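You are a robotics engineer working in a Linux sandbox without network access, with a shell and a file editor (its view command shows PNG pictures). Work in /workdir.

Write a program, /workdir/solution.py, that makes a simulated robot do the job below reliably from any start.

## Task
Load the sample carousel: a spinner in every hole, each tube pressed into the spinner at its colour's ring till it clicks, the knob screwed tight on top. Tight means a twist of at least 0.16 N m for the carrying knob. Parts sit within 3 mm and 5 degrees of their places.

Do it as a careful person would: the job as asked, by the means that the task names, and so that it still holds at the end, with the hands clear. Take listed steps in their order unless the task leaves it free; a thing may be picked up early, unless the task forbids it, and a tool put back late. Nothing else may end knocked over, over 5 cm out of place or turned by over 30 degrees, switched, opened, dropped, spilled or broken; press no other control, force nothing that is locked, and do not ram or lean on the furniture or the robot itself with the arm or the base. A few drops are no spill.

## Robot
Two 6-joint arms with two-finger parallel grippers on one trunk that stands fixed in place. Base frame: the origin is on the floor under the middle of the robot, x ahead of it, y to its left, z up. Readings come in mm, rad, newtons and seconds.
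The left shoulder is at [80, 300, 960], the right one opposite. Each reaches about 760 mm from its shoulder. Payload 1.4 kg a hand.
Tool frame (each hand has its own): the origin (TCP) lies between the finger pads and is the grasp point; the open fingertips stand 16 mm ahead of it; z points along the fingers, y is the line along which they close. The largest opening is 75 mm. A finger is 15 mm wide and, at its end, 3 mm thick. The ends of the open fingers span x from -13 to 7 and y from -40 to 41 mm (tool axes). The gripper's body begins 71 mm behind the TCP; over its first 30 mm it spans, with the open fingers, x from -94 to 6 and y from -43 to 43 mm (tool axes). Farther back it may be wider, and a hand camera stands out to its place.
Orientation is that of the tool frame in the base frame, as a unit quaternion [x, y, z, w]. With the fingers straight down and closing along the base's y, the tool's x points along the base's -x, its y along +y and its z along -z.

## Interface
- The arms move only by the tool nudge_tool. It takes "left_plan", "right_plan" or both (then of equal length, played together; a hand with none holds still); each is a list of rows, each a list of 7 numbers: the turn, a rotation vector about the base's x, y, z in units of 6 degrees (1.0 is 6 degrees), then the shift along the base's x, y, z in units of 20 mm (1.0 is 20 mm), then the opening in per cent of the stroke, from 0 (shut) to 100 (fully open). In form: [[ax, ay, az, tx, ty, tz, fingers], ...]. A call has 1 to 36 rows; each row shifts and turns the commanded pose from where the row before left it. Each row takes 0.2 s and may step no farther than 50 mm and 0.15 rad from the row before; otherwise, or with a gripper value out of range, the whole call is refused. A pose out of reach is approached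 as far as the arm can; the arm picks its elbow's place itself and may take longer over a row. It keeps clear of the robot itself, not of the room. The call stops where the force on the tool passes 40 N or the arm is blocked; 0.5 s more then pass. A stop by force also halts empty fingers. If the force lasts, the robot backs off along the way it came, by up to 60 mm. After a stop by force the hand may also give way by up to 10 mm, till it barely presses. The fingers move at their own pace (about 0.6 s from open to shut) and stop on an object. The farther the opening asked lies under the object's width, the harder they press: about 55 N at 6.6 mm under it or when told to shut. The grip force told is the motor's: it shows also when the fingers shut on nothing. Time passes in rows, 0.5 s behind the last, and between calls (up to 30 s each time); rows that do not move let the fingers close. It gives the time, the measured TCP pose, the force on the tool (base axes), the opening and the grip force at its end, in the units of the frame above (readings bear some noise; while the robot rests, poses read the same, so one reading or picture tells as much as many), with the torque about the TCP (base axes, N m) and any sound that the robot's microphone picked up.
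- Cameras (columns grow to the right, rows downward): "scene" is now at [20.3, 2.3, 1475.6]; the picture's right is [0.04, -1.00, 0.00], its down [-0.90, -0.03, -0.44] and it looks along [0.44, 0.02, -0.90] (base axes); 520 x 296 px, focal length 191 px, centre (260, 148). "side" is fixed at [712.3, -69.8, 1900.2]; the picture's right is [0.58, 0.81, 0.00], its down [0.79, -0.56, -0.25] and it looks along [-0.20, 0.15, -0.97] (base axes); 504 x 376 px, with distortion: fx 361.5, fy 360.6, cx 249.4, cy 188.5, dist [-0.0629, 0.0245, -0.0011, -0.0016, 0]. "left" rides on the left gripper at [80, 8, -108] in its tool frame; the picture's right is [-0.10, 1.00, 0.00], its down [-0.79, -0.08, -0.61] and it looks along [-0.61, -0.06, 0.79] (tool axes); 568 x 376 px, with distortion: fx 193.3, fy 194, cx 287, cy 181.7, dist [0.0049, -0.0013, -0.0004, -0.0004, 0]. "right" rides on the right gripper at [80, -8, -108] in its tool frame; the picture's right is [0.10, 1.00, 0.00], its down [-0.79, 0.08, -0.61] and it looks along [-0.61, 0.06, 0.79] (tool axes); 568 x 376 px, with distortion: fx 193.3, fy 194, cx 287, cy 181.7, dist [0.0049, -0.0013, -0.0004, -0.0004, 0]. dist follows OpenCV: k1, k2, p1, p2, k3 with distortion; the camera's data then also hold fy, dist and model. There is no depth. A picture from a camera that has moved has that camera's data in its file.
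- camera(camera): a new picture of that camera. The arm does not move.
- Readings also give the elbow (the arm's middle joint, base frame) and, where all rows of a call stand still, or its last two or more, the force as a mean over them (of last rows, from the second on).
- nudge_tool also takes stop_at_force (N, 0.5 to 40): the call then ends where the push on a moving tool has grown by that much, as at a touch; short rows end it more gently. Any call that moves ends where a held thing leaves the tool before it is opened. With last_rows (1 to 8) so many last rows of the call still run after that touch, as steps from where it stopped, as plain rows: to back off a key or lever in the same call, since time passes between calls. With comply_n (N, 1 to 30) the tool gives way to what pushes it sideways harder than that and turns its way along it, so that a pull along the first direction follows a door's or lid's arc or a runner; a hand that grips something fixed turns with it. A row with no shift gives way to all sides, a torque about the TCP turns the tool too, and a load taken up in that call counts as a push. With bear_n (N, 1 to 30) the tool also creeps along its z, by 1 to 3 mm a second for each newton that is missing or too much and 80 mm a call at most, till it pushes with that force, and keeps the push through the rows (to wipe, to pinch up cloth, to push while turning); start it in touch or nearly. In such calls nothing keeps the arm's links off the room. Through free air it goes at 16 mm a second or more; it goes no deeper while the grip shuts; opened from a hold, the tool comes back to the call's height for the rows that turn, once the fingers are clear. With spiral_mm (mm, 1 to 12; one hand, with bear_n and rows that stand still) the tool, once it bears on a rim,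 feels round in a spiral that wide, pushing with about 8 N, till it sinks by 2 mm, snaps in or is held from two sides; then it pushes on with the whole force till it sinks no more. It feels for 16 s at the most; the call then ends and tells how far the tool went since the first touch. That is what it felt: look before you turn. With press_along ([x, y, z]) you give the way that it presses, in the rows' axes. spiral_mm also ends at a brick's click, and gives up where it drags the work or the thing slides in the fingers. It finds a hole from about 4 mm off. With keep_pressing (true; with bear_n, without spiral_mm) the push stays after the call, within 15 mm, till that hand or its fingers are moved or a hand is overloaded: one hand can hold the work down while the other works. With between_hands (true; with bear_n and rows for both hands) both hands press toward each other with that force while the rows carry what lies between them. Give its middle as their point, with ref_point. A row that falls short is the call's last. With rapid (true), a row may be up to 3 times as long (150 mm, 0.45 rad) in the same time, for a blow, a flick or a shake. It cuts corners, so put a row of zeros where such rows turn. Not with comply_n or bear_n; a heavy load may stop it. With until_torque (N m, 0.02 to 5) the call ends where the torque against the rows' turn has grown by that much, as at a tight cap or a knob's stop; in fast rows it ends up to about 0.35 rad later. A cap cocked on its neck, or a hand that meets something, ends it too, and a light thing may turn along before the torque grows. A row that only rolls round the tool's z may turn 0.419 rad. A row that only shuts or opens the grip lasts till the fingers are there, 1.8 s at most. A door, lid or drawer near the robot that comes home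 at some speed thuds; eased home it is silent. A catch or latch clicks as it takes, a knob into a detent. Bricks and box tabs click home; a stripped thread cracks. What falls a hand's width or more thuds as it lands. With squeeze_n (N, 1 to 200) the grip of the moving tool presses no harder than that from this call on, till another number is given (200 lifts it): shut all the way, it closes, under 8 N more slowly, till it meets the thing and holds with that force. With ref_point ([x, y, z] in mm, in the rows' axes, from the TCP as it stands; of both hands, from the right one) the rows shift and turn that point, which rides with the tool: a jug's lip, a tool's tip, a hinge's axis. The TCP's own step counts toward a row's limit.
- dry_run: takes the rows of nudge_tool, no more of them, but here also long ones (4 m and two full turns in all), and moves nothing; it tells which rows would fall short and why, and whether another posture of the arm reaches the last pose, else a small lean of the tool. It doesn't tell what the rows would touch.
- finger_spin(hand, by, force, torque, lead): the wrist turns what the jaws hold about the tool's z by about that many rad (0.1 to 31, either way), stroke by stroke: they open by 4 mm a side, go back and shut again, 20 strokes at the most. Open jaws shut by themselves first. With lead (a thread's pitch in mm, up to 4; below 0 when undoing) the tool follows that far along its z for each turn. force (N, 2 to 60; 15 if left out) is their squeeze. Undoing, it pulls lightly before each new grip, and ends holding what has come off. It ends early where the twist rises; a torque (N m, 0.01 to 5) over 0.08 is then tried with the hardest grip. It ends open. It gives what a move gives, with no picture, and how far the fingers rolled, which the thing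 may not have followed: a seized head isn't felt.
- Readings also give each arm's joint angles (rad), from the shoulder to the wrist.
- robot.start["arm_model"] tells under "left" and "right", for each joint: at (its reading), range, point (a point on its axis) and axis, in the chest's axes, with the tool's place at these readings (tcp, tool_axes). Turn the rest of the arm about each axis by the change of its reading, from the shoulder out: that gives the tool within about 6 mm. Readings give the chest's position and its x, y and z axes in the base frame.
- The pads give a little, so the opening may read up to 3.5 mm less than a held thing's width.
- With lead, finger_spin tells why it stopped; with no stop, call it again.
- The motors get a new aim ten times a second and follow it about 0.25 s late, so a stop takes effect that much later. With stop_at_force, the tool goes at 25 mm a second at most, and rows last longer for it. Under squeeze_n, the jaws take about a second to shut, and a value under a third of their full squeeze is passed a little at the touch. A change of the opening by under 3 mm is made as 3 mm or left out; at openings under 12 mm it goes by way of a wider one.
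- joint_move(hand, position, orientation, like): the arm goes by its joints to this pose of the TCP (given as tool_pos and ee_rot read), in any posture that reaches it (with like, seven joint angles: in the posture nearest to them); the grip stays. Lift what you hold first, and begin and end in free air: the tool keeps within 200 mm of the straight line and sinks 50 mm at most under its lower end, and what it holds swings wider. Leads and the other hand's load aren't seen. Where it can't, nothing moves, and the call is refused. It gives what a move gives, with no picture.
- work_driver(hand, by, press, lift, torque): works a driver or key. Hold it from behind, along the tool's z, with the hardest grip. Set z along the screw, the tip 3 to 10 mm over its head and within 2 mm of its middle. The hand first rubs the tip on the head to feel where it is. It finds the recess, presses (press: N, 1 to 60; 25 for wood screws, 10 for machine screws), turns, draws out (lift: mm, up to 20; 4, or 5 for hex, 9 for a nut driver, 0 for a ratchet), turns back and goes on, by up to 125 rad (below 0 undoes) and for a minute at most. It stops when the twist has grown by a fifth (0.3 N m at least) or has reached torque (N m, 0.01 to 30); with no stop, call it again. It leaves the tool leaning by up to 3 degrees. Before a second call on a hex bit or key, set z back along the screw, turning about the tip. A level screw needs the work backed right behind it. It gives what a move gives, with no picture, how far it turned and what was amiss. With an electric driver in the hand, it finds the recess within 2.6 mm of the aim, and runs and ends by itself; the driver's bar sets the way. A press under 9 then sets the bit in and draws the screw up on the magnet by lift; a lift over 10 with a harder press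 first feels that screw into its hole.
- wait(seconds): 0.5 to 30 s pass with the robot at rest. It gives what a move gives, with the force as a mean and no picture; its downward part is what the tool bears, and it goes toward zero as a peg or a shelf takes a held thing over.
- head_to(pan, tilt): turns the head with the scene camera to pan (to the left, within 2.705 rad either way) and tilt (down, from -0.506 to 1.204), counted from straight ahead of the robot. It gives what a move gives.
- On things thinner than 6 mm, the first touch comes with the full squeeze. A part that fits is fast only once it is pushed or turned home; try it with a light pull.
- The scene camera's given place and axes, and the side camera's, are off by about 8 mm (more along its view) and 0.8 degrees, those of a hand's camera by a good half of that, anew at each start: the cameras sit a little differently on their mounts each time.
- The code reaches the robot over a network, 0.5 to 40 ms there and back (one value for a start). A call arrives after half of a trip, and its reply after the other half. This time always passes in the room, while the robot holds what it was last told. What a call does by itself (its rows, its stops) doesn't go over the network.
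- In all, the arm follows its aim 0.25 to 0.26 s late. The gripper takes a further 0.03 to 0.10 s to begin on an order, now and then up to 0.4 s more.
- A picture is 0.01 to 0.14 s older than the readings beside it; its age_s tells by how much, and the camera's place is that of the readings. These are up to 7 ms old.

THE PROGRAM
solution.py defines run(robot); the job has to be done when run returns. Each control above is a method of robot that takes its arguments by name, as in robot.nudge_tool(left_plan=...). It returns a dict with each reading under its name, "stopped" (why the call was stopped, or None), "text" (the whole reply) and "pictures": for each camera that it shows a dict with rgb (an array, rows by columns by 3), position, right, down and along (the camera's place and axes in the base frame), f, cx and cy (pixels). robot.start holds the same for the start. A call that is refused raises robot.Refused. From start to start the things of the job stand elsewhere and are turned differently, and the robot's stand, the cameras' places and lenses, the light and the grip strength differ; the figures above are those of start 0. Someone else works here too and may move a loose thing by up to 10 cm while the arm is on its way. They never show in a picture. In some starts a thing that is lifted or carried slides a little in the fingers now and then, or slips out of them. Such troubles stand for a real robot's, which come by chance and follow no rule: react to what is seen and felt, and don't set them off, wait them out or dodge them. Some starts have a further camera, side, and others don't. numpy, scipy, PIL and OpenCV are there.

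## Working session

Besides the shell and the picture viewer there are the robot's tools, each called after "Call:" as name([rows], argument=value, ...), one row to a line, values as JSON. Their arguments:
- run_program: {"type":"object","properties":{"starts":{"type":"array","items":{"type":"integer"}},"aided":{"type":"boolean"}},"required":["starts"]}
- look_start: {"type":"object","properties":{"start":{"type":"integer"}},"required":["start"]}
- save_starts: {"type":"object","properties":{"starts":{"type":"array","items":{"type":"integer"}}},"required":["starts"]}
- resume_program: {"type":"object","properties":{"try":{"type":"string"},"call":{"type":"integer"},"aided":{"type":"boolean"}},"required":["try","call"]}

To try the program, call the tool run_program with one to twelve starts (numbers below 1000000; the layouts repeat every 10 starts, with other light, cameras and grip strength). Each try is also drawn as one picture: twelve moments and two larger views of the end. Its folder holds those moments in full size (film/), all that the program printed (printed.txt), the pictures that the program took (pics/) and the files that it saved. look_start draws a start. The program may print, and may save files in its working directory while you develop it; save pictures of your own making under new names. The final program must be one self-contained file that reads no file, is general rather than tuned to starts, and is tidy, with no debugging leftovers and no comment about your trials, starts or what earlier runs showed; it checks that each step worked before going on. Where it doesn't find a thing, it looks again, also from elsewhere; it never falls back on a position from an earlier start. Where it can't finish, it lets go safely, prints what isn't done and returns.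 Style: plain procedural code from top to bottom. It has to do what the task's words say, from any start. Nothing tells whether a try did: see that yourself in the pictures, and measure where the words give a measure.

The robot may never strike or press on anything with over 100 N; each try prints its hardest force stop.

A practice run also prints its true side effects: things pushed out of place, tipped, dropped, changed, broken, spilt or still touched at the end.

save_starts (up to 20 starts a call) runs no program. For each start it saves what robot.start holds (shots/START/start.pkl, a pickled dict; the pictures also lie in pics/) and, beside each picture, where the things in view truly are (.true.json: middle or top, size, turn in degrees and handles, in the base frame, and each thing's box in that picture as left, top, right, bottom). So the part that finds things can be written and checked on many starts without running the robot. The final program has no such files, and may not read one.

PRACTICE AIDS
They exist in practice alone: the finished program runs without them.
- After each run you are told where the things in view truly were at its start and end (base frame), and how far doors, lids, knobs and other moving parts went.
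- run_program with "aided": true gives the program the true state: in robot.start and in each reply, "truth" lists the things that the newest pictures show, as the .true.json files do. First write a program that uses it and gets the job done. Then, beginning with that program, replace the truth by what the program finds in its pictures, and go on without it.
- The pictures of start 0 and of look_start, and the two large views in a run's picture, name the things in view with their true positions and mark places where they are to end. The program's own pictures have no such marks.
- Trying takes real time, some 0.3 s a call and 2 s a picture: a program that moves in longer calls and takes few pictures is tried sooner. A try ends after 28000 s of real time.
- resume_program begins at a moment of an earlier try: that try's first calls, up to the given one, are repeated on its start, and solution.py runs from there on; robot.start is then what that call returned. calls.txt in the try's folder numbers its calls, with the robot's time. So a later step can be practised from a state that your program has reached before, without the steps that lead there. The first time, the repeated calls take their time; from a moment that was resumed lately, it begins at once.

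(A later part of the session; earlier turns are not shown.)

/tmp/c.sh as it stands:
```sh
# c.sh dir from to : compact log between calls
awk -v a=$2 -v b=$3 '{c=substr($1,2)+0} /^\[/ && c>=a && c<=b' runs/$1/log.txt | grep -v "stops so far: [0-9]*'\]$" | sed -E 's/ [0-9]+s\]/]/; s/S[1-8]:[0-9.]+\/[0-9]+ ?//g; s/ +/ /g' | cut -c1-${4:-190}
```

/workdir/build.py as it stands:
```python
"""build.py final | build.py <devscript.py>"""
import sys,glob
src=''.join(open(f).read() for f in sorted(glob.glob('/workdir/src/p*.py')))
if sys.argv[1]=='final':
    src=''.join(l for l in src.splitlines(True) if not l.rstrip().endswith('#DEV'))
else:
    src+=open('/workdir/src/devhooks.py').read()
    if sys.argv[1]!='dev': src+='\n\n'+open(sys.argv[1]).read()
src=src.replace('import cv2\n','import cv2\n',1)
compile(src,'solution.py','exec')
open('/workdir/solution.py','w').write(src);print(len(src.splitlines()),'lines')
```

```bash
cd /workdir && for n in 83 93; do grep -A22 "SETBACK load_tube" runs/030_start$n/log.txt | grep -E "line [0-9]+, in" | sed 's/.*, in //' | tr '\n' ' '; echo; done; sh /tmp/c.sh 030_start83 454 468 150 | grep -v "look "; echo; sh /tmp/c.sh 030_start93 762 772 150; echo; sh /tmp/c.sh 030_start85 394 410 130 | grep -v "look "
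```

```text
persist load_tube load take come_near go_first travel 
persist load_tube load take come_near go_first travel 
[454] TEXT nudge_tool None ['heard: snap']
[454] push 14 True [ 0. 0. 0.34 -0.4 0. 0. ] opening 6.70 [ 0.17 -0.05 -1.4 ]
[456] follow left n 4 move [ 0.01 0.34 -7.19 6.89 -0. 0. ] miss [-0.01 0.01 -0.31 0.21 0. -0. ] mm [0.24 0.02 1.49]
[456] PLAN purple tube to 5 left cost 1.26 tilt 81.00 depth 123.55
[458] follow right n 31 move [-28.59 -94.19 90.58 24.64 49.49 23.72] miss [-0.29 0.23 -0.17 0.11 0.18 0. ] mm [-0.37 -1.48 0.12]
[458] SETBACK load_tube (5,) no free way for the left arm 
[458] PLAN purple tube to 5 left cost 1.58 tilt 63.00 depth 123.55
[459] follow left n 14 move [ 21.18 0.13 25.42 -46.56 -29.87 -19.75] miss [ 0.02 0.45 0.88 -0.83 0.25 -0.01] mm [-0.97 1.36 -8.53]
[461] follow left n 2 move [ 0.14 -0.72 -1.05 0.71 -0.35 -0.02] miss [-0.03 0.04 0.02 -0.02 0.23 0.14] mm [ 0.65 0.55 -0.58]
[462] follow left n 6 move [ 2.04 10.03 -13.26 2.79 1.64 1.08] miss [ 0.08 -0.46 0.31 -0.27 0.08 0.18] mm [-0.63 -0.58 3.58]
[463] reach miss [ 2.95 -0.77 1.76]
[464] follow left n 1 move [ 0.06 0.41 -0.24 0.25 -0.18 -0.34] miss [-0.06 0.11 -0.39 0.26 0.07 -0.06] mm [1.21 0.14 0.81]
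[465] reach miss [ 1.12 -0.89 0.2 ]
[466] gripped 10.60 27.10
[467] follow left n 10 move [ 0. -3.43 -11.74 15.16 -0. 0.02] miss [-0. 0.17 -0.18 0.03 -0.05 -0.07] mm [ 0.31 -0.33 -0.54]
[468] in hand [ 0.02 -0.1 0.78 -0.29 1. ]

[763] follow left n 21 move [ -3.1 -8.91 72.76 -76.11 -5.43 -6.65] miss [ 0.12 0.08 0.12 0.02 0.27 -0.05] mm [-1.02 0.56 -1.08]
[764] look left carousel:0.65/20 knob:0.00/79 Srack:0.77/78 tube rack:1.00/30 ROOTS carousel:0.68/73 knob:0.00/79 Srack:0.77/78 tube rack:1.00/30 MISS
[764] SETBACK start_knob () the knob is not where it was 
[765] recognise left knob [ 0.83 414.8 49.39 0. ] shares [0.98 0.98 0.98] of 45.00
[765] PLAN knob to None left cost 0.40 tilt 51.00 depth 8.00
[766] follow left n 13 move [ 20.78 13.73 -30.33 27.59 35.34 34.97] miss [ 0.02 -0.04 -0.04 0.43 0.07 0.09] mm [-0.74 0.74 -0.34]
[767] look left carousel:1.00/26 knob:0.67/79 Srack:0.64/53 tube rack:1.00/23 ROOTS carousel:0.87/105 knob:0.67/79 Srack:0.64/53 tube rack:1.00/23 
[768] follow left n 5 move [-4.12 7.96 -4.8 -5.8 -2.79 -3.78] miss [ 0.05 -0.23 -0.19 0.01 -0.01 0. ] mm [ 1.25 -1.76 2.58]
[769] look left carousel:1.00/36 knob:0.49/107 Srack:1.00/13 tube rack:1.00/36 ROOTS carousel:0.63/112 knob:0.49/107 Srack:1.00/13 tube rack:1.00/36 
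[769] reach miss [3.49 2.23 0.33]
[770] follow left n 1 move [0.04 0.19 0.35 0.02 0.17 0.16] miss [-0.04 -0.13 0.23 -0.02 0. -0.05] mm [-0.61 1.03 -0.03]
[771] look left carousel:0.97/29 knob:0.48/100 Srack:1.00/14 tube rack:1.00/34 ROOTS carousel:0.64/83 knob:0.48/100 Srack:1.00/14 tube rack:1.00/34 
[771] reach miss [-0.68 -1.15 0.44]
[772] gripped 34.90 21.00

[395] follow left n 27 move [-25.5 -87.49 61.88 65.66 -1.21 1.2 ] miss [ 0. -0.29 0.4 0.34 0.18 0.69] mm [-2.58 0.01 -2.19]
[397] follow right n 12 move [ -1.95 34.89 -35.36 -18.48 -26.45 -27.16] miss [ 0.06 -0.17 0.13 -0.14 0.15 0.18] mm [-0.21 0.41 1.5
[399] follow right n 4 move [ 0.01 -0.16 8.03 -7.84 -0.36 0.01] miss [-0.01 0.16 0.68 -0.75 0.07 -0.01] mm [ 0.13 -0.26 -4.56]
[400] reach miss [-5.05 0.06 -2.42]
[401] follow right n 1 move [ 0.02 -0.11 -1.02 1.02 -0. -0.15] miss [-0.02 -0.4 0.16 0.01 0. 0.15] mm [-0.32 -0.3 3.43]
[402] reach miss [3.25 0.18 2.31]
[403] follow right n 1 move [ 0.03 0.54 -0.23 0.08 -0.04 -0.17] miss [-0.03 -0.42 0.23 -0.03 0.04 -0.11] mm [-0.22 -0.72 3.23]
[404] reach miss [3.59 0.45 2.63]
[405] follow right n 1 move [ 0.03 0.59 -0.27 0.08 -0.04 0.22] miss [-0.03 -0.42 -0.25 -0.14 0.04 0.18] mm [1.1 0.14 7.31]
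[406] reach miss [6.28 0.27 2.52]
[406] SETBACK press ('white tube',) the fingers did not get round the white tube 
[406] PRESS white tube right 0.86 177.00 63.00
[408] follow right n 4 move [ -4.64 2.04 -8.42 6.92 -22.7 -12.49] miss [-0.06 -0.49 0.35 -0.38 0.18 0.17] mm [ 0.52 -0.91 4.23]
[410] follow right n 5 move [ 0.31 0.2 7.82 -7.72 -0.28 -0.3 ] miss [-0.2 0.09 0.89 -0.93 -0.12 -0.1 ] mm [ 0.77 -1.95 -4.73]
```

```bash
cd /workdir && python build.py dev
```

```text
2544 lines
```

Call:
run_program(starts=[98,99,100,101,102,103,104,105,106,107,111,116])

```text
start 98: the program ran to its end; ended at 2098 s after 1043 calls; force stops 0; side effects: none; picture: runs/031_start98/film.png
truly, at the start (base frame, mm): sample carousel middle [584.0, 59.0, 839.0], turned -90.0 degrees; carousel spinner middle [472.0, 210.0, 783.0], turned 11.0 degrees; carousel spinner middle [463.0, 259.0, 783.0], turned 36.0 degrees; carousel spinner middle [454.0, 308.0, 783.0], turned 61.0 degrees; carousel spinner middle [444.0, 357.0, 783.0], turned 86.0 degrees; carousel spinner middle [525.0, 220.0, 783.0], turned 111.0 degrees; carousel spinner middle [516.0, 269.0, 783.0], turned 136.0 degrees; carousel spinner middle [507.0, 318.0, 783.0], turned 161.0 degrees; carousel spinner middle [498.0, 367.0, 783.0], turned -174.0 degrees; red-capped tube middle [477.0, -226.0, 836.0], turned 32.0 degrees; yellow-capped tube middle [427.0, -141.0, 836.0], turned 32.0 degrees; green-capped tube middle [458.0, -297.0, 836.0], turned 32.0 degrees; white-capped tube middle [381.0, -169.0, 836.0], turned 32.0 degrees; purple-capped tube middle [451.0, -184.0, 836.0], turned 32.0 degrees; orange-capped tube middle [431.0, -255.0, 836.0], turned 32.0 degrees; black-capped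 tube middle [506.0, -268.0, 836.0], turned 32.0 degrees
truly, at the end (base frame, mm): sample carousel middle [580.0, 61.0, 839.0], turned -95.0 degrees; carousel spinner middle [603.0, -8.0, 861.0], turned 35.0 degrees; carousel spinner middle [614.0, 125.0, 861.0], turned 4.0 degrees; carousel spinner middle [644.0, 28.0, 861.0], turned 27.0 degrees; carousel spinner middle [649.0, 82.0, 861.0], turned 10.0 degrees; carousel spinner middle [512.0, 39.0, 861.0], turned 81.0 degrees; carousel spinner middle [517.0, 93.0, 861.0], turned 95.0 degrees; carousel spinner middle [547.0, -4.0, 861.0], turned 121.0 degrees; carousel spinner middle [559.0, 129.0, 861.0], turned 150.0 degrees; red-capped tube middle [517.0, 93.0, 847.0], turned 57.0 degrees; blue-capped tube middle [559.0, 129.0, 847.0], turned 75.0 degrees; yellow-capped tube middle [614.0, 125.0, 847.0], turned 61.0 degrees; green-capped tube middle [649.0, 82.0, 847.0], turned 58.0 degrees; white-capped tube middle [644.0, 28.0, 847.0], turned 101.0 degrees; purple-capped tube middle [603.0, -8.0, 847.0], turned 95.0 degrees; orange-capped tube middle [547.0, -4.0, 847.0], turned 49.0 degrees
The carousel is loaded and its knob is tight.

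start 99: the program ran to its end; ended at 1941 s after 953 calls; force stops 0; side effects: none; picture: runs/031_start99/film.png
truly, at the start (base frame, mm): sample carousel middle [364.0, 433.0, 839.0], turned -48.0 degrees; carousel spinner middle [216.0, 563.0, 783.0], turned 31.0 degrees; carousel spinner middle [190.0, 606.0, 783.0], turned 56.0 degrees; carousel spinner middle [164.0, 649.0, 783.0], turned 81.0 degrees; carousel spinner middle [138.0, 692.0, 783.0], turned 106.0 degrees; carousel spinner middle [262.0, 591.0, 783.0], turned 131.0 degrees; carousel spinner middle [236.0, 634.0, 783.0], turned 156.0 degrees; carousel spinner middle [211.0, 677.0, 783.0], turned -179.0 degrees; carousel spinner middle [185.0, 720.0, 783.0], turned -154.0 degrees; red-capped tube middle [496.0, 159.0, 836.0], turned 22.0 degrees; blue-capped tube middle [429.0, 184.0, 836.0], turned 22.0 degrees; yellow-capped tube middle [460.0, 251.0, 836.0], turned 22.0 degrees; green-capped tube middle [465.0, 92.0, 836.0], turned 22.0 degrees; white-capped tube middle [410.0, 231.0, 836.0], turned 22.0 degrees; purple-capped tube middle [477.0, 205.0, 836.0], turned 22.0 degrees; orange-capped tube middle [446.0, 138.0, 836.0], turned 22.0 degrees
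truly, at the end (base frame, mm): sample carousel middle [364.0, 433.0, 839.0], turned -48.0 degrees; carousel spinner middle [394.0, 498.0, 861.0], turned 42.0 degrees; carousel spinner middle [431.0, 457.0, 861.0], turned 0.0 degrees; carousel spinner middle [429.0, 402.0, 861.0], turned -8.0 degrees; carousel spinner middle [388.0, 365.0, 861.0], turned 45.0 degrees; carousel spinner middle [339.0, 500.0, 861.0], turned 123.0 degrees; carousel spinner middle [299.0, 463.0, 861.0], turned 112.0 degrees; carousel spinner middle [296.0, 408.0, 861.0], turned 129.0 degrees; carousel spinner middle [333.0, 368.0, 861.0], turned 142.0 degrees; red-capped tube middle [296.0, 408.0, 847.0], turned 67.0 degrees; blue-capped tube middle [299.0, 463.0, 847.0], turned 76.0 degrees; yellow-capped tube middle [339.0, 500.0, 847.0], turned 63.0 degrees; green-capped tube middle [394.0, 498.0, 847.0], turned 102.0 degrees; white-capped tube middle [431.0, 457.0, 847.0], turned 57.0 degrees; purple-capped tube middle [429.0, 402.0, 847.0], turned 36.0 degrees; orange-capped tube middle [388.0, 365.0, 847.0], turned 56.0 degrees
The carousel is loaded and its knob is tight.

start 100: the program ran to its end; ended at 227 s after 96 calls; force stops 0; side effects: none; picture: runs/031_start100/film.png
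truly, at the start (base frame, mm): sample carousel middle [583.0, 21.0, 839.0], turned -91.0 degrees; carousel spinner middle [498.0, 190.0, 783.0], turned 16.0 degrees; carousel spinner middle [484.0, 238.0, 783.0], turned 41.0 degrees; carousel spinner middle [470.0, 286.0, 783.0], turned 66.0 degrees; carousel spinner middle [457.0, 334.0, 783.0], turned 91.0 degrees; carousel spinner middle [549.0, 204.0, 783.0], turned 116.0 degrees; carousel spinner middle [536.0, 252.0, 783.0], turned 141.0 degrees; carousel spinner middle [522.0, 300.0, 783.0], turned 166.0 degrees; carousel spinner middle [509.0, 349.0, 783.0], turned -169.0 degrees; red-capped tube middle [479.0, -233.0, 836.0], turned 17.0 degrees; blue-capped tube middle [414.0, -200.0, 836.0], turned 17.0 degrees; yellow-capped tube middle [451.0, -137.0, 836.0], turned 17.0 degrees; green-capped tube middle [441.0, -296.0, 836.0], turned 17.0 degrees; white-capped tube middle [400.0, -153.0, 836.0], turned 17.0 degrees; purple-capped tube middle [464.0, -185.0, 836.0], turned 17.0 degrees; orange-capped tube middle [427.0, -248.0, 836.0], turned 17.0 degrees
truly, at the end (base frame, mm): sample carousel middle [583.0, 21.0, 839.0], turned -91.0 degrees; carousel spinner middle [498.0, 190.0, 783.0], turned 16.0 degrees; carousel spinner middle [484.0, 238.0, 783.0], turned 41.0 degrees; carousel spinner middle [470.0, 286.0, 783.0], turned 66.0 degrees; carousel spinner middle [650.0, 47.0, 861.0], turned 19.0 degrees; carousel spinner middle [549.0, 204.0, 783.0], turned 116.0 degrees; carousel spinner middle [536.0, 252.0, 783.0], turned 141.0 degrees; carousel spinner middle [522.0, 300.0, 783.0], turned 166.0 degrees; carousel spinner middle [509.0, 349.0, 783.0], turned -169.0 degrees; red-capped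 tube middle [479.0, -233.0, 836.0], turned 17.0 degrees; blue-capped tube middle [414.0, -200.0, 836.0], turned 17.0 degrees; yellow-capped tube middle [451.0, -137.0, 836.0], turned 17.0 degrees; green-capped tube middle [441.0, -296.0, 836.0], turned 17.0 degrees; white-capped tube middle [400.0, -153.0, 836.0], turned 17.0 degrees; purple-capped tube middle [464.0, -185.0, 836.0], turned 17.0 degrees; orange-capped tube middle [427.0, -248.0, 836.0], turned 17.0 degrees
Stopped, as no free way for the left arm. Not done: set a spinner at the white ring; set a spinner at the yellow ring; set a spinner at the purple ring; set a spinner at the blue ring; set a spinner at the orange ring; set a spinner at the red ring; set a spinner at the black ring; set the green tube in; press the green tube home; set the white tube in; press the white tube home; set the yellow tube in; press the yellow tube home; set the purple tube in; press the purple tube home; set the blue tube in; press the blue tube home; set the orange tube in; press the orange tube home; set the red tube in; press the red tube home; set the black tube in; press the black tube home; set the knob on; tighten the knob
The left arm is not cleared away, as no free way for the left arm.

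start 101: the program ran to its end; ended at 2324 s after 1226 calls; force stops 0; side effects: none; picture: runs/031_start101/film.png
truly, at the start (base frame, mm): sample carousel middle [629.0, 33.0, 839.0], turned -89.0 degrees; carousel spinner middle [531.0, 201.0, 783.0], turned 10.0 degrees; carousel spinner middle [522.0, 250.0, 783.0], turned 35.0 degrees; carousel spinner middle [513.0, 299.0, 783.0], turned 60.0 degrees; carousel spinner middle [505.0, 348.0, 783.0], turned 85.0 degrees; carousel spinner middle [584.0, 210.0, 783.0], turned 110.0 degrees; carousel spinner middle [576.0, 259.0, 783.0], turned 135.0 degrees; carousel spinner middle [567.0, 309.0, 783.0], turned 160.0 degrees; carousel spinner middle [558.0, 358.0, 783.0], turned -175.0 degrees; red-capped tube middle [507.0, -263.0, 836.0], turned 7.0 degrees; blue-capped tube middle [450.0, -220.0, 836.0], turned 7.0 degrees; yellow-capped tube middle [498.0, -164.0, 836.0], turned 7.0 degrees; green-capped tube middle [462.0, -319.0, 836.0], turned 7.0 degrees; white-capped tube middle [444.0, -170.0, 836.0], turned 7.0 degrees; purple-capped tube middle [501.0, -214.0, 836.0], turned 7.0 degrees; orange-capped tube middle [457.0, -271.0, 836.0], turned 8.0 degrees
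truly, at the end (base frame, mm): sample carousel middle [624.0, 31.0, 839.0], turned -94.0 degrees; carousel spinner middle [647.0, -36.0, 861.0], turned 5.0 degrees; carousel spinner middle [656.0, 95.0, 861.0], turned 4.0 degrees; carousel spinner middle [689.0, 0.0, 861.0], turned 21.0 degrees; carousel spinner middle [693.0, 55.0, 861.0], turned 28.0 degrees; carousel spinner middle [556.0, 7.0, 861.0], turned 83.0 degrees; carousel spinner middle [559.0, 62.0, 861.0], turned 93.0 degrees; carousel spinner middle [593.0, -34.0, 861.0], turned 128.0 degrees; carousel spinner middle [601.0, 99.0, 861.0], turned 151.0 degrees; red-capped tube middle [559.0, 62.0, 847.0], turned 33.0 degrees; blue-capped tube middle [601.0, 99.0, 847.0], turned 7.0 degrees; yellow-capped tube middle [656.0, 95.0, 847.0], turned 23.0 degrees; white-capped tube middle [689.0, 0.0, 847.0], turned 13.0 degrees; purple-capped tube middle [647.0, -36.0, 847.0], turned 87.0 degrees; orange-capped tube middle [593.0, -34.0, 847.0], turned 34.0 degrees; black-capped tube middle [556.0, 7.0, 847.0], turned 33.0 degrees
The carousel is loaded and its knob is tight.

start 102: the program ran to its end; ended at 2157 s after 1069 calls; force stops 0; side effects: none; picture: runs/031_start102/film.png
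truly, at the start (base frame, mm): sample carousel middle [611.0, 26.0, 839.0], turned -87.0 degrees; carousel spinner middle [449.0, 211.0, 783.0], turned 22.0 degrees; carousel spinner middle [431.0, 257.0, 783.0], turned 47.0 degrees; carousel spinner middle [412.0, 304.0, 783.0], turned 72.0 degrees; carousel spinner middle [393.0, 350.0, 783.0], turned 97.0 degrees; carousel spinner middle [499.0, 231.0, 783.0], turned 122.0 degrees; carousel spinner middle [481.0, 278.0, 783.0], turned 147.0 degrees; carousel spinner middle [462.0, 324.0, 783.0], turned 172.0 degrees; carousel spinner middle [443.0, 370.0, 783.0], turned -163.0 degrees; red-capped tube middle [527.0, -250.0, 836.0], turned 7.0 degrees; blue-capped tube middle [470.0, -207.0, 836.0], turned 7.0 degrees; yellow-capped tube middle [517.0, -151.0, 836.0], turned 7.0 degrees; green-capped tube middle [480.0, -306.0, 836.0], turned 7.0 degrees; white-capped tube middle [463.0, -158.0, 836.0], turned 7.0 degrees; purple-capped tube middle [521.0, -200.0, 836.0], turned 7.0 degrees; orange-capped tube middle [474.0, -257.0, 836.0], turned 7.0 degrees
truly, at the end (base frame, mm): sample carousel middle [602.0, 27.0, 839.0], turned -99.0 degrees; carousel spinner middle [664.0, -10.0, 861.0], turned -16.0 degrees; carousel spinner middle [672.0, 44.0, 861.0], turned -42.0 degrees; carousel spinner middle [565.0, -34.0, 861.0], turned 20.0 degrees; carousel spinner middle [640.0, 88.0, 861.0], turned 39.0 degrees; carousel spinner middle [619.0, -42.0, 861.0], turned 61.0 degrees; carousel spinner middle [541.0, 65.0, 861.0], turned 109.0 degrees; carousel spinner middle [532.0, 10.0, 861.0], turned 109.0 degrees; carousel spinner middle [585.0, 97.0, 861.0], turned 146.0 degrees; red-capped tube middle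 [541.0, 65.0, 847.0], turned 22.0 degrees; blue-capped tube middle [585.0, 97.0, 847.0], turned 17.0 degrees; yellow-capped tube middle [640.0, 88.0, 847.0], turned 19.0 degrees; green-capped tube middle [672.0, 44.0, 847.0], turned -31.0 degrees; white-capped tube middle [664.0, -10.0, 847.0], turned 73.0 degrees; purple-capped tube middle [619.0, -42.0, 847.0], turned 16.0 degrees; orange-capped tube middle [565.0, -34.0, 847.0], turned 11.0 degrees
The carousel is loaded and its knob is tight.

start 103: the program ran to its end; ended at 2122 s after 1068 calls; force stops 0; side effects: none; picture: runs/031_start103/film.png
truly, at the start (base frame, mm): sample carousel middle [571.0, 79.0, 839.0], turned -95.0 degrees; carousel spinner middle [393.0, 276.0, 783.0], turned -39.0 degrees; carousel spinner middle [424.0, 315.0, 783.0], turned -14.0 degrees; carousel spinner middle [456.0, 354.0, 783.0], turned 11.0 degrees; carousel spinner middle [487.0, 393.0, 783.0], turned 36.0 degrees; carousel spinner middle [435.0, 243.0, 783.0], turned 61.0 degrees; carousel spinner middle [466.0, 282.0, 783.0], turned 86.0 degrees; carousel spinner middle [498.0, 320.0, 783.0], turned 111.0 degrees; carousel spinner middle [529.0, 359.0, 783.0], turned 136.0 degrees; red-capped tube middle [517.0, -217.0, 836.0], turned -7.0 degrees; blue-capped tube middle [471.0, -162.0, 836.0], turned -7.0 degrees; yellow-capped tube middle [531.0, -118.0, 836.0], turned -7.0 degrees; green-capped tube middle [458.0, -260.0, 836.0], turned -7.0 degrees; white-capped tube middle [477.0, -112.0, 836.0], turned -7.0 degrees; purple-capped tube middle [523.0, -167.0, 836.0], turned -7.0 degrees; orange-capped tube middle [463.0, -211.0, 836.0], turned -7.0 degrees
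truly, at the end (base frame, mm): sample carousel middle [562.0, 74.0, 839.0], turned -101.0 degrees; carousel spinner middle [632.0, 88.0, 861.0], turned -60.0 degrees; carousel spinner middle [622.0, 34.0, 861.0], turned -52.0 degrees; carousel spinner middle [577.0, 3.0, 861.0], turned -2.0 degrees; carousel spinner middle [502.0, 114.0, 861.0], turned -6.0 degrees; carousel spinner middle [601.0, 134.0, 861.0], turned 30.0 degrees; carousel spinner middle [547.0, 144.0, 861.0], turned 58.0 degrees; carousel spinner middle [522.0, 14.0, 861.0], turned 61.0 degrees; carousel spinner middle [491.0, 59.0, 861.0], turned 94.0 degrees; red-capped tube middle [502.0, 114.0, 847.0], turned 20.0 degrees; blue-capped tube middle [547.0, 144.0, 847.0], turned 10.0 degrees; yellow-capped tube middle [601.0, 134.0, 847.0], turned 18.0 degrees; green-capped tube middle [632.0, 88.0, 847.0], turned -47.0 degrees; white-capped tube middle [622.0, 34.0, 847.0], turned 23.0 degrees; purple-capped tube middle [577.0, 3.0, 847.0], turned 48.0 degrees; orange-capped tube middle [522.0, 14.0, 847.0], turned 11.0 degrees
The carousel is loaded and its knob is tight.

start 104: the program ran to its end; ended at 729 s after 362 calls; force stops 0; side effects: none; picture: runs/031_start104/film.png
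truly, at the start (base frame, mm): sample carousel middle [616.0, 48.0, 839.0], turned -93.0 degrees; carousel spinner middle [511.0, 241.0, 783.0], turned 21.0 degrees; carousel spinner middle [493.0, 288.0, 783.0], turned 46.0 degrees; carousel spinner middle [475.0, 334.0, 783.0], turned 71.0 degrees; carousel spinner middle [457.0, 381.0, 783.0], turned 96.0 degrees; carousel spinner middle [561.0, 260.0, 783.0], turned 121.0 degrees; carousel spinner middle [543.0, 307.0, 783.0], turned 146.0 degrees; carousel spinner middle [526.0, 354.0, 783.0], turned 171.0 degrees; carousel spinner middle [508.0, 400.0, 783.0], turned -164.0 degrees; red-capped tube middle [521.0, -285.0, 836.0], turned 3.0 degrees; blue-capped tube middle [466.0, -238.0, 836.0], turned 3.0 degrees; yellow-capped tube middle [517.0, -185.0, 836.0], turned 3.0 degrees; green-capped tube middle [469.0, -338.0, 836.0], turned 3.0 degrees; white-capped tube middle [463.0, -188.0, 836.0], turned 3.0 degrees; purple-capped tube middle [517.0, -235.0, 836.0], turned 3.0 degrees; orange-capped tube middle [466.0, -288.0, 836.0], turned 3.0 degrees
truly, at the end (base frame, mm): sample carousel middle [627.0, 122.0, 839.0], turned -94.0 degrees; carousel spinner middle [511.0, 241.0, 783.0], turned 21.0 degrees; carousel spinner middle [493.0, 288.0, 783.0], turned 46.0 degrees; carousel spinner middle [475.0, 334.0, 783.0], turned 71.0 degrees; carousel spinner middle [457.0, 381.0, 783.0], turned 96.0 degrees; carousel spinner middle [561.0, 260.0, 783.0], turned 121.0 degrees; carousel spinner middle [543.0, 307.0, 783.0], turned 146.0 degrees; carousel spinner middle [526.0, 354.0, 783.0], turned 171.0 degrees; carousel spinner middle [508.0, 400.0, 783.0], turned -164.0 degrees; red-capped tube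 middle [521.0, -285.0, 836.0], turned 3.0 degrees; blue-capped tube middle [466.0, -238.0, 836.0], turned 3.0 degrees; yellow-capped tube middle [517.0, -185.0, 836.0], turned 3.0 degrees; green-capped tube middle [469.0, -338.0, 836.0], turned 3.0 degrees; white-capped tube middle [463.0, -188.0, 836.0], turned 3.0 degrees; purple-capped tube middle [517.0, -235.0, 836.0], turned 3.0 degrees; orange-capped tube middle [466.0, -288.0, 836.0], turned 3.0 degrees
Stopped, as no free way for the right arm. Not done: find the things and load the carousel
The right arm is not cleared away, as no free way for the right arm.

start 105: the simulator could not run this start; take another

start 106: the program ran to its end; ended at 2054 s after 1070 calls; force stops 0; side effects: none; picture: runs/031_start106/film.png
truly, at the start (base frame, mm): sample carousel middle [628.0, 22.0, 839.0], turned -87.0 degrees; carousel spinner middle [481.0, 241.0, 783.0], turned 19.0 degrees; carousel spinner middle [464.0, 288.0, 783.0], turned 44.0 degrees; carousel spinner middle [448.0, 335.0, 783.0], turned 69.0 degrees; carousel spinner middle [431.0, 382.0, 783.0], turned 94.0 degrees; carousel spinner middle [532.0, 258.0, 783.0], turned 119.0 degrees; carousel spinner middle [515.0, 306.0, 783.0], turned 144.0 degrees; carousel spinner middle [499.0, 353.0, 783.0], turned 169.0 degrees; carousel spinner middle [482.0, 400.0, 783.0], turned -166.0 degrees; red-capped tube middle [546.0, -256.0, 836.0], turned -6.0 degrees; blue-capped tube middle [499.0, -202.0, 836.0], turned -6.0 degrees; yellow-capped tube middle [557.0, -158.0, 836.0], turned -6.0 degrees; green-capped tube middle [487.0, -301.0, 836.0], turned -6.0 degrees; white-capped tube middle [504.0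, -152.0, 836.0], turned -6.0 degrees; purple-capped tube middle [550.0, -207.0, 836.0], turned -6.0 degrees; orange-capped tube middle [492.0, -251.0, 836.0], turned -6.0 degrees
truly, at the end (base frame, mm): sample carousel middle [624.0, 21.0, 839.0], turned -91.0 degrees; carousel spinner middle [690.0, -6.0, 861.0], turned -6.0 degrees; carousel spinner middle [691.0, 48.0, 861.0], turned -19.0 degrees; carousel spinner middle [596.0, -45.0, 861.0], turned 33.0 degrees; carousel spinner middle [652.0, 87.0, 861.0], turned 49.0 degrees; carousel spinner middle [651.0, -45.0, 861.0], turned 66.0 degrees; carousel spinner middle [558.0, 49.0, 861.0], turned 113.0 degrees; carousel spinner middle [557.0, -6.0, 861.0], turned 122.0 degrees; carousel spinner middle [597.0, 88.0, 861.0], turned 158.0 degrees; red-capped tube middle [558.0, 49.0, 847.0], turned 21.0 degrees; blue-capped tube middle [597.0, 88.0, 847.0], turned 10.0 degrees; yellow-capped tube middle [652.0, 87.0, 847.0], turned 15.0 degrees; green-capped tube middle [691.0, 48.0, 847.0], turned -32.0 degrees; white-capped tube middle [690.0, -6.0, 847.0], turned 51.0 degrees; purple-capped tube middle [651.0, -45.0, 847.0], turned 19.0 degrees; orange-capped tube middle [596.0, -45.0, 847.0], turned 9.0 degrees
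The carousel is loaded and its knob is tight.

start 107: the program ran to its end; ended at 2188 s after 1117 calls; force stops 0; side effects: none; picture: runs/031_start107/film.png
truly, at the start (base frame, mm): sample carousel middle [589.0, 31.0, 839.0], turned -87.0 degrees; carousel spinner middle [425.0, 229.0, 783.0], turned -7.0 degrees; carousel spinner middle [431.0, 279.0, 783.0], turned 18.0 degrees; carousel spinner middle [437.0, 329.0, 783.0], turned 43.0 degrees; carousel spinner middle [443.0, 378.0, 783.0], turned 68.0 degrees; carousel spinner middle [479.0, 223.0, 783.0], turned 93.0 degrees; carousel spinner middle [485.0, 272.0, 783.0], turned 118.0 degrees; carousel spinner middle [491.0, 322.0, 783.0], turned 143.0 degrees; carousel spinner middle [497.0, 372.0, 783.0], turned 168.0 degrees; red-capped tube middle [518.0, -262.0, 836.0], turned 35.0 degrees; blue-capped tube middle [447.0, -251.0, 836.0], turned 35.0 degrees; yellow-capped tube middle [462.0, -179.0, 836.0], turned 35.0 degrees; green-capped tube middle [502.0, -334.0, 836.0], turned 35.0 degrees; white-capped tube middle [418.0, -210.0, 836.0], turned 35.0 degrees; purple-capped tube middle [489.0, -221.0, 836.0], turned 35.0 degrees; orange-capped tube middle [474.0, -293.0, 836.0], turned 35.0 degrees
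truly, at the end (base frame, mm): sample carousel middle [581.0, 28.0, 839.0], turned -94.0 degrees; carousel spinner middle [649.0, 51.0, 861.0], turned -68.0 degrees; carousel spinner middle [645.0, -4.0, 861.0], turned 11.0 degrees; carousel spinner middle [613.0, 92.0, 861.0], turned 24.0 degrees; carousel spinner middle [558.0, 96.0, 861.0], turned 32.0 degrees; carousel spinner middle [604.0, -40.0, 861.0], turned 62.0 degrees; carousel spinner middle [548.0, -36.0, 861.0], turned 91.0 degrees; carousel spinner middle [517.0, 60.0, 861.0], turned 114.0 degrees; carousel spinner middle [512.0, 5.0, 861.0], turned 120.0 degrees; red-capped tube middle [517.0, 60.0, 847.0], turned 61.0 degrees; blue-capped tube middle [558.0, 96.0, 847.0], turned 60.0 degrees; yellow-capped tube middle [613.0, 92.0, 847.0], turned 56.0 degrees; green-capped tube middle [649.0, 51.0, 847.0], turned 38.0 degrees; white-capped tube middle [645.0, -4.0, 847.0], turned 41.0 degrees; purple-capped tube middle [604.0, -40.0, 847.0], turned 86.0 degrees; orange-capped tube middle [548.0, -36.0, 847.0], turned 55.0 degrees
The carousel is loaded and its knob is tight.

start 111: the program ran to its end; ended at 2142 s after 1103 calls; force stops 0; side effects: none; picture: runs/031_start111/film.png
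truly, at the start (base frame, mm): sample carousel middle [629.0, 33.0, 839.0], turned -89.0 degrees; carousel spinner middle [531.0, 201.0, 783.0], turned 10.0 degrees; carousel spinner middle [522.0, 250.0, 783.0], turned 35.0 degrees; carousel spinner middle [513.0, 299.0, 783.0], turned 60.0 degrees; carousel spinner middle [505.0, 348.0, 783.0], turned 85.0 degrees; carousel spinner middle [584.0, 210.0, 783.0], turned 110.0 degrees; carousel spinner middle [576.0, 259.0, 783.0], turned 135.0 degrees; carousel spinner middle [567.0, 309.0, 783.0], turned 160.0 degrees; carousel spinner middle [558.0, 358.0, 783.0], turned -175.0 degrees; red-capped tube middle [507.0, -263.0, 836.0], turned 6.0 degrees; blue-capped tube middle [447.0, -221.0, 836.0], turned 6.0 degrees; yellow-capped tube middle [495.0, -163.0, 836.0], turned 9.0 degrees; green-capped tube middle [462.0, -321.0, 836.0], turned 20.0 degrees; white-capped tube middle [443.0, -170.0, 836.0], turned 7.0 degrees; purple-capped tube middle [501.0, -214.0, 836.0], turned 7.0 degrees; orange-capped tube middle [454.0, -273.0, 836.0], turned 13.0 degrees
truly, at the end (base frame, mm): sample carousel middle [623.0, 31.0, 839.0], turned -94.0 degrees; carousel spinner middle [646.0, -37.0, 861.0], turned 19.0 degrees; carousel spinner middle [655.0, 96.0, 861.0], turned 5.0 degrees; carousel spinner middle [687.0, 0.0, 861.0], turned 23.0 degrees; carousel spinner middle [692.0, 54.0, 861.0], turned 30.0 degrees; carousel spinner middle [555.0, 8.0, 861.0], turned 84.0 degrees; carousel spinner middle [559.0, 63.0, 861.0], turned 96.0 degrees; carousel spinner middle [591.0, -34.0, 861.0], turned 123.0 degrees; carousel spinner middle [600.0, 99.0, 861.0], turned 152.0 degrees; red-capped tube middle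 [559.0, 63.0, 847.0], turned 32.0 degrees; blue-capped tube middle [600.0, 99.0, 847.0], turned -4.0 degrees; yellow-capped tube middle [655.0, 96.0, 847.0], turned 36.0 degrees; green-capped tube middle [692.0, 54.0, 847.0], turned -20.0 degrees; white-capped tube middle [687.0, 0.0, 847.0], turned 18.0 degrees; purple-capped tube middle [646.0, -37.0, 847.0], turned 75.0 degrees; orange-capped tube middle [591.0, -34.0, 847.0], turned 34.0 degrees
The carousel is loaded and its knob is tight.

start 116: the program ran to its end; ended at 2120 s after 1093 calls; force stops 0; side effects: none; picture: runs/031_start116/film.png
truly, at the start (base frame, mm): sample carousel middle [628.0, 22.0, 839.0], turned -87.0 degrees; carousel spinner middle [481.0, 241.0, 783.0], turned 19.0 degrees; carousel spinner middle [464.0, 288.0, 783.0], turned 44.0 degrees; carousel spinner middle [448.0, 335.0, 783.0], turned 69.0 degrees; carousel spinner middle [431.0, 382.0, 783.0], turned 94.0 degrees; carousel spinner middle [532.0, 258.0, 783.0], turned 119.0 degrees; carousel spinner middle [515.0, 306.0, 783.0], turned 144.0 degrees; carousel spinner middle [499.0, 353.0, 783.0], turned 169.0 degrees; carousel spinner middle [482.0, 400.0, 783.0], turned -166.0 degrees; red-capped tube middle [546.0, -256.0, 836.0], turned -6.0 degrees; blue-capped tube middle [499.0, -202.0, 836.0], turned -6.0 degrees; yellow-capped tube middle [557.0, -158.0, 836.0], turned -6.0 degrees; green-capped tube middle [487.0, -301.0, 836.0], turned -6.0 degrees; white-capped tube middle [504.0, -152.0, 836.0], turned -6.0 degrees; purple-capped tube middle [550.0, -207.0, 836.0], turned -6.0 degrees; orange-capped tube middle [492.0, -251.0, 836.0], turned -6.0 degrees
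truly, at the end (base frame, mm): sample carousel middle [628.0, 18.0, 839.0], turned -91.0 degrees; carousel spinner middle [695.0, -11.0, 861.0], turned -7.0 degrees; carousel spinner middle [696.0, 44.0, 861.0], turned -15.0 degrees; carousel spinner middle [601.0, -48.0, 861.0], turned 36.0 degrees; carousel spinner middle [656.0, 83.0, 861.0], turned 50.0 degrees; carousel spinner middle [655.0, -50.0, 861.0], turned 72.0 degrees; carousel spinner middle [562.0, 46.0, 861.0], turned 110.0 degrees; carousel spinner middle [562.0, -10.0, 861.0], turned 127.0 degrees; carousel spinner middle [602.0, 84.0, 861.0], turned 157.0 degrees; red-capped tube middle [562.0, 46.0, 847.0], turned 1.0 degrees; blue-capped tube middle [602.0, 84.0, 847.0], turned 12.0 degrees; yellow-capped tube middle [656.0, 83.0, 847.0], turned 16.0 degrees; green-capped tube middle [696.0, 44.0, 847.0], turned -34.0 degrees; white-capped tube middle [695.0, -11.0, 847.0], turned 54.0 degrees; purple-capped tube middle [655.0, -50.0, 847.0], turned 22.0 degrees; orange-capped tube middle [601.0, -48.0, 847.0], turned 15.0 degrees
The carousel is loaded and its knob is tight.
```

```bash
cd /workdir; echo == 100; sh /tmp/c.sh 031_start100 60 96 190 | grep -v "PLAN" | head -60; for n in 100; do grep -A22 "SETBACK" runs/031_start$n/log.txt | grep -E "SETBACK|line [0-9]+, in" | sed 's/.*, in //; s/.*SETBACK/\nSB/' | tr '\n' ' ' | cut -c1-1500; done
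```

```text
== 100
[60] steer miss [ 2.44 -0.63] gap 15.68
[62] look left blackT:0.90/29 blueT:0.96/28 carousel:0.70/286 greenT:0.93/29 orangeT:0.84/32 purpleT:0.97/33 redT:0.94/32 yellowT:0.72/32 ROOTS tube rack:0.89/218 carousel:0.70/286 
[63] look right carousel:0.80/416 knob:0.86/14 Srack:0.38/16 ROOTS Srack:0.53/146 knob:0.86/14 carousel:0.80/416 
[63] line up: miss [-1.11 0.4 ] gap 12.91 lean 0.15 in hand [-0.98 -0.31 0.43 0.23 -2.46]
[64] follow left n 5 move [0. 1.67 0. 0. 0. 0. ] miss [ 0. -0.41 -0.86 -0.17 0. 0. ] mm [ 2.86 -0.85 10.88]
[64] lowered to 6.11 [ 2.32 -0.63] lean 0.36 43.32
[65] follow left n 2 move [-0.01 0.28 -2.35 2.05 -0. -0.01] miss [ 0.01 0.23 -2.06 0.53 0. 0.01] mm [ 3.26 -1.08 10.5 ]
[66] look left blackT:0.97/30 blueT:0.88/25 carousel:0.64/211 greenT:0.93/30 orangeT:0.97/30 purpleT:0.94/32 redT:0.97/30 tube rack:0.50/14 yellowT:0.91/32 ROOTS tube rack:0.91/223 carousel:
[67] look right carousel:0.79/422 knob:0.86/14 Srack:0.38/16 ROOTS Srack:0.55/146 knob:0.86/14 carousel:0.79/422 
[67] line up: miss [ 5.23 -1.53] gap 24.77 lean 0.51 in hand [-1.46 -0.34 0.46 0.27 -2.98]
[68] follow left n 1 move [ 0.16 -0.81 3.02 -0.74 0.36 -0.22] miss [ 0.12 0.23 1.05 -0.23 0.04 -0.07] mm [-2.45 -0.54 -9.28]
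[68] steer miss [-1.93 0.98] gap 5.42
[69] look left blackT:0.88/32 blueT:0.97/29 carousel:0.69/347 greenT:0.94/31 orangeT:0.85/34 purpleT:0.97/35 redT:0.91/32 yellowT:0.76/34 ROOTS tube rack:0.89/227 carousel:0.69/347 
[70] look right carousel:0.79/414 knob:0.86/14 Srack:0.38/16 ROOTS Srack:0.55/146 knob:0.86/14 carousel:0.79/414 
[70] line up: miss [-1.99 2.3 ] gap 4.21 lean 0.58 in hand [-1.19 -0.34 0.45 0.3 -2.62]
[71] follow left n 1 move [-0.22 -0.75 0.03 -0.81 -0.24 0.17] miss [-0.07 0.64 -0.37 0.58 0.12 -0.05] mm [-0.2 1.19 -5.94]
[71] steer miss [-0.08 1.64] gap 9.07
[72] steer miss [2.13 0.52] gap 16.49
[73] steer miss [-0.81 0.32] gap 16.60
[74] steer miss [-1.16 0.41] gap 13.13
[76] look left blackT:0.96/28 blueT:0.89/28 carousel:0.69/256 greenT:0.93/30 orangeT:0.87/30 purpleT:0.97/32 redT:0.97/30 tube rack:0.11/9 yellowT:0.84/32 ROOTS tube rack:0.89/219 carousel:0
[77] look right carousel:0.80/421 knob:0.93/14 Srack:0.38/16 ROOTS Srack:0.58/147 knob:0.93/14 carousel:0.80/421 
[77] line up: miss [ 1.27 -0.46] gap 19.26 lean 0.20 in hand [-1.27 -0.35 0.46 0.31 -2.63]
[77] steer miss [ 1.27 -0.46] gap 19.26
[78] steer miss [-1.85 1.17] gap 16.24
[79] steer miss [-2.23 1.53] gap 14.58
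[80] steer miss [-0.31 0.19] gap 17.76
[81] look left blackT:0.93/29 blueT:0.93/29 carousel:0.74/268 greenT:0.87/30 orangeT:0.93/30 purpleT:0.94/31 redT:0.97/30 tube rack:0.22/9 yellowT:0.81/32 ROOTS tube rack:0.88/220 carousel:0
[82] look right carousel:0.77/418 knob:0.86/14 Srack:0.31/16 ROOTS Srack:0.60/146 knob:0.86/14 carousel:0.77/418 
[82] line up: miss [-0.43 0.36] gap 16.94 lean 0.36 in hand [-1.34 -0.35 0.46 0.32 -2.66]
[82] hidden 0.18
[82] view right az 0.00 dist 470.00 q [ 66.35 19.72 71.85 53.23 143.72 49.11]
[83] follow right n 24 move [ 45.73 -24.86 19.25 11.34 80.12 78.62] miss [0.34 0.1 0.34 0.29 0.38 0.56] mm [-2.14 0.07 -2.62]
[84] look left blackT:0.97/29 blueT:0.97/29 carousel:0.72/261 greenT:0.93/30 orangeT:0.93/30 purpleT:0.97/31 redT:0.93/30 tube rack:0.00/9 yellowT:0.84/32 ROOTS tube rack:0.90/220 carousel:0
[85] look right blackT:1.00/22 carousel:0.80/307 purpleT:0.78/18 redT:0.94/18 yellowT:0.72/18 ROOTS Srack:0.60/142 tube rack:0.87/76 carousel:0.80/307 
[85] line up: miss [-0.27 0.07] gap 17.29 lean 0.32 in hand [-1.37 -0.37 0.46 0.35 -2.68]
[86] follow left n 7 move [0. 2.07 0. 0. 0. 0. ] miss [-0.06 -0.98 1.38 -1.03 -0.11 0. ] mm [-0.29 0.45 3.83]
[86] lowered to -1.17 [-0.6 -0.23] lean 0.28 43.09
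[87] follow left n 4 move [ 0.22 -0.16 3.19 -3.12 0.46 0.04] miss [ 0.06 -0.64 0.25 -0.43 -0.17 -0.04] mm [ 0.25 -1.27 6.46]
[88] look left blackT:0.74/19 blueT:0.83/24 carousel:0.74/389 greenT:1.00/27 orangeT:0.91/34 purpleT:0.97/32 redT:0.93/30 yellowT:0.77/35 ROOTS tube rack:0.89/201 carousel:0.74/389 
[89] look right blackT:0.95/22 carousel:0.81/305 purpleT:0.94/18 redT:1.00/18 yellowT:0.72/18 ROOTS Srack:0.65/142 tube rack:0.91/76 carousel:0.81/305 
[89] ENTER [ 2.6 0.2 -8.14] F [4.9, -1.9, 0.8] in hand [-1.23 -0.37 0.53 0.36 -2.81]
[90] follow left n 7 move [-0.29 1.03 4.54 -4.58 0.24 -0.03] miss [ 0.06 0.06 0.04 -0.34 0.1 0.14] mm [ 0.63 -0.67 -0.11]
[90] LOWERED [ 1.02 -0.21 -39.18] of 39.22 [4.5, -2.1, 0.8]
[92] follow left n 4 move [-0.04 -0.45 -5.53 5.97 -0. -0.01] miss [-0.01 -0.12 1.29 -0.87 0. 0.01] mm [-1.06 0.48 -5.43]
[93] look left blackT:0.72/29 blueT:0.88/25 carousel:0.79/404 greenT:0.94/34 orangeT:0.89/38 purpleT:0.97/38 redT:0.89/38 yellowT:0.85/33 ROOTS tube rack:0.89/235 carousel:0.79/504 
[94] look right blackT:0.95/21 carousel:0.81/302 purpleT:0.94/18 redT:0.94/18 yellowT:0.78/18 ROOTS tube rack:0.91/75 Srack:0.66/140 carousel:0.80/323 
[94] SEATED spinner 8 [ 0.81 100. 0.57 21. ] [-0.11 -0.03 0.61 -0.1 -0.15]
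[95] SETBACK load_spinner (4,) no free way for the left arm 
[95] SETBACK load_spinner (4,) no free way for the left arm 
[95] SETBACK load_spinner (4,) no free way for the left arm 
[95] SETBACK load_spinner (4,) no free way for the left arm 
[95] SETBACK load_spinner (4,) no free way for the left arm 
[95] SETBACK load_spinner (4,) no free way for the left arm 
[95] SETBACK load_spinner (4,) no free way for the left arm 
[95] SETBACK load_spinner (4,) no free way for the left arm 
[95] FAILED no free way for the left arm Traceback (most recent call last):
[95] SETBACK fold ('left',) no free way for the left arm 
[95] SETBACK fold ('left',) no free way for the left arm 
[95] SETBACK fold ('left',) no free way for the left arm 
 SB load_spinner (4,) no free way for the left arm  persist load_spinner load take make_room fold travel  SB load_spinner (4,) no free way for the left arm  persist load_spinner load take make_room fold travel  SB load_spinner (4,) no free way for the left arm  persist load_spinner load take make_room fold travel  SB load_spinner (4,) no free way for the left arm  persist load_spinner load take make_room fold travel  SB load_spinner (4,) no free way for the left arm  persist load_spinner load take make_room fold travel  SB load_spinner (4,) no free way for the left arm  persist load_spinner load take make_room fold travel  SB load_spinner (4,) no free way for the left arm  persist load_spinner load take make_room fold travel  SB load_spinner (4,) no free way for the left arm  persist load_spinner load take make_room fold travel  SB fold ('left',) no free way for the left arm  persist fold travel  SB fold ('left',) no free way for the left arm  persist fold travel  SB fold ('left',) no free way for the left arm  persist fold travel  SB fold ('left',)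 no free way for the left arm  persist fold travel  SB fold ('left',) no free way for the left arm  persist fold travel  SB fold ('left',) no free way for the left arm  persist fold travel  SB fold ('left',) no free way for the left arm  persist fold travel  SB fold ('left',) no free way for the left arm  persist fold travel 
```

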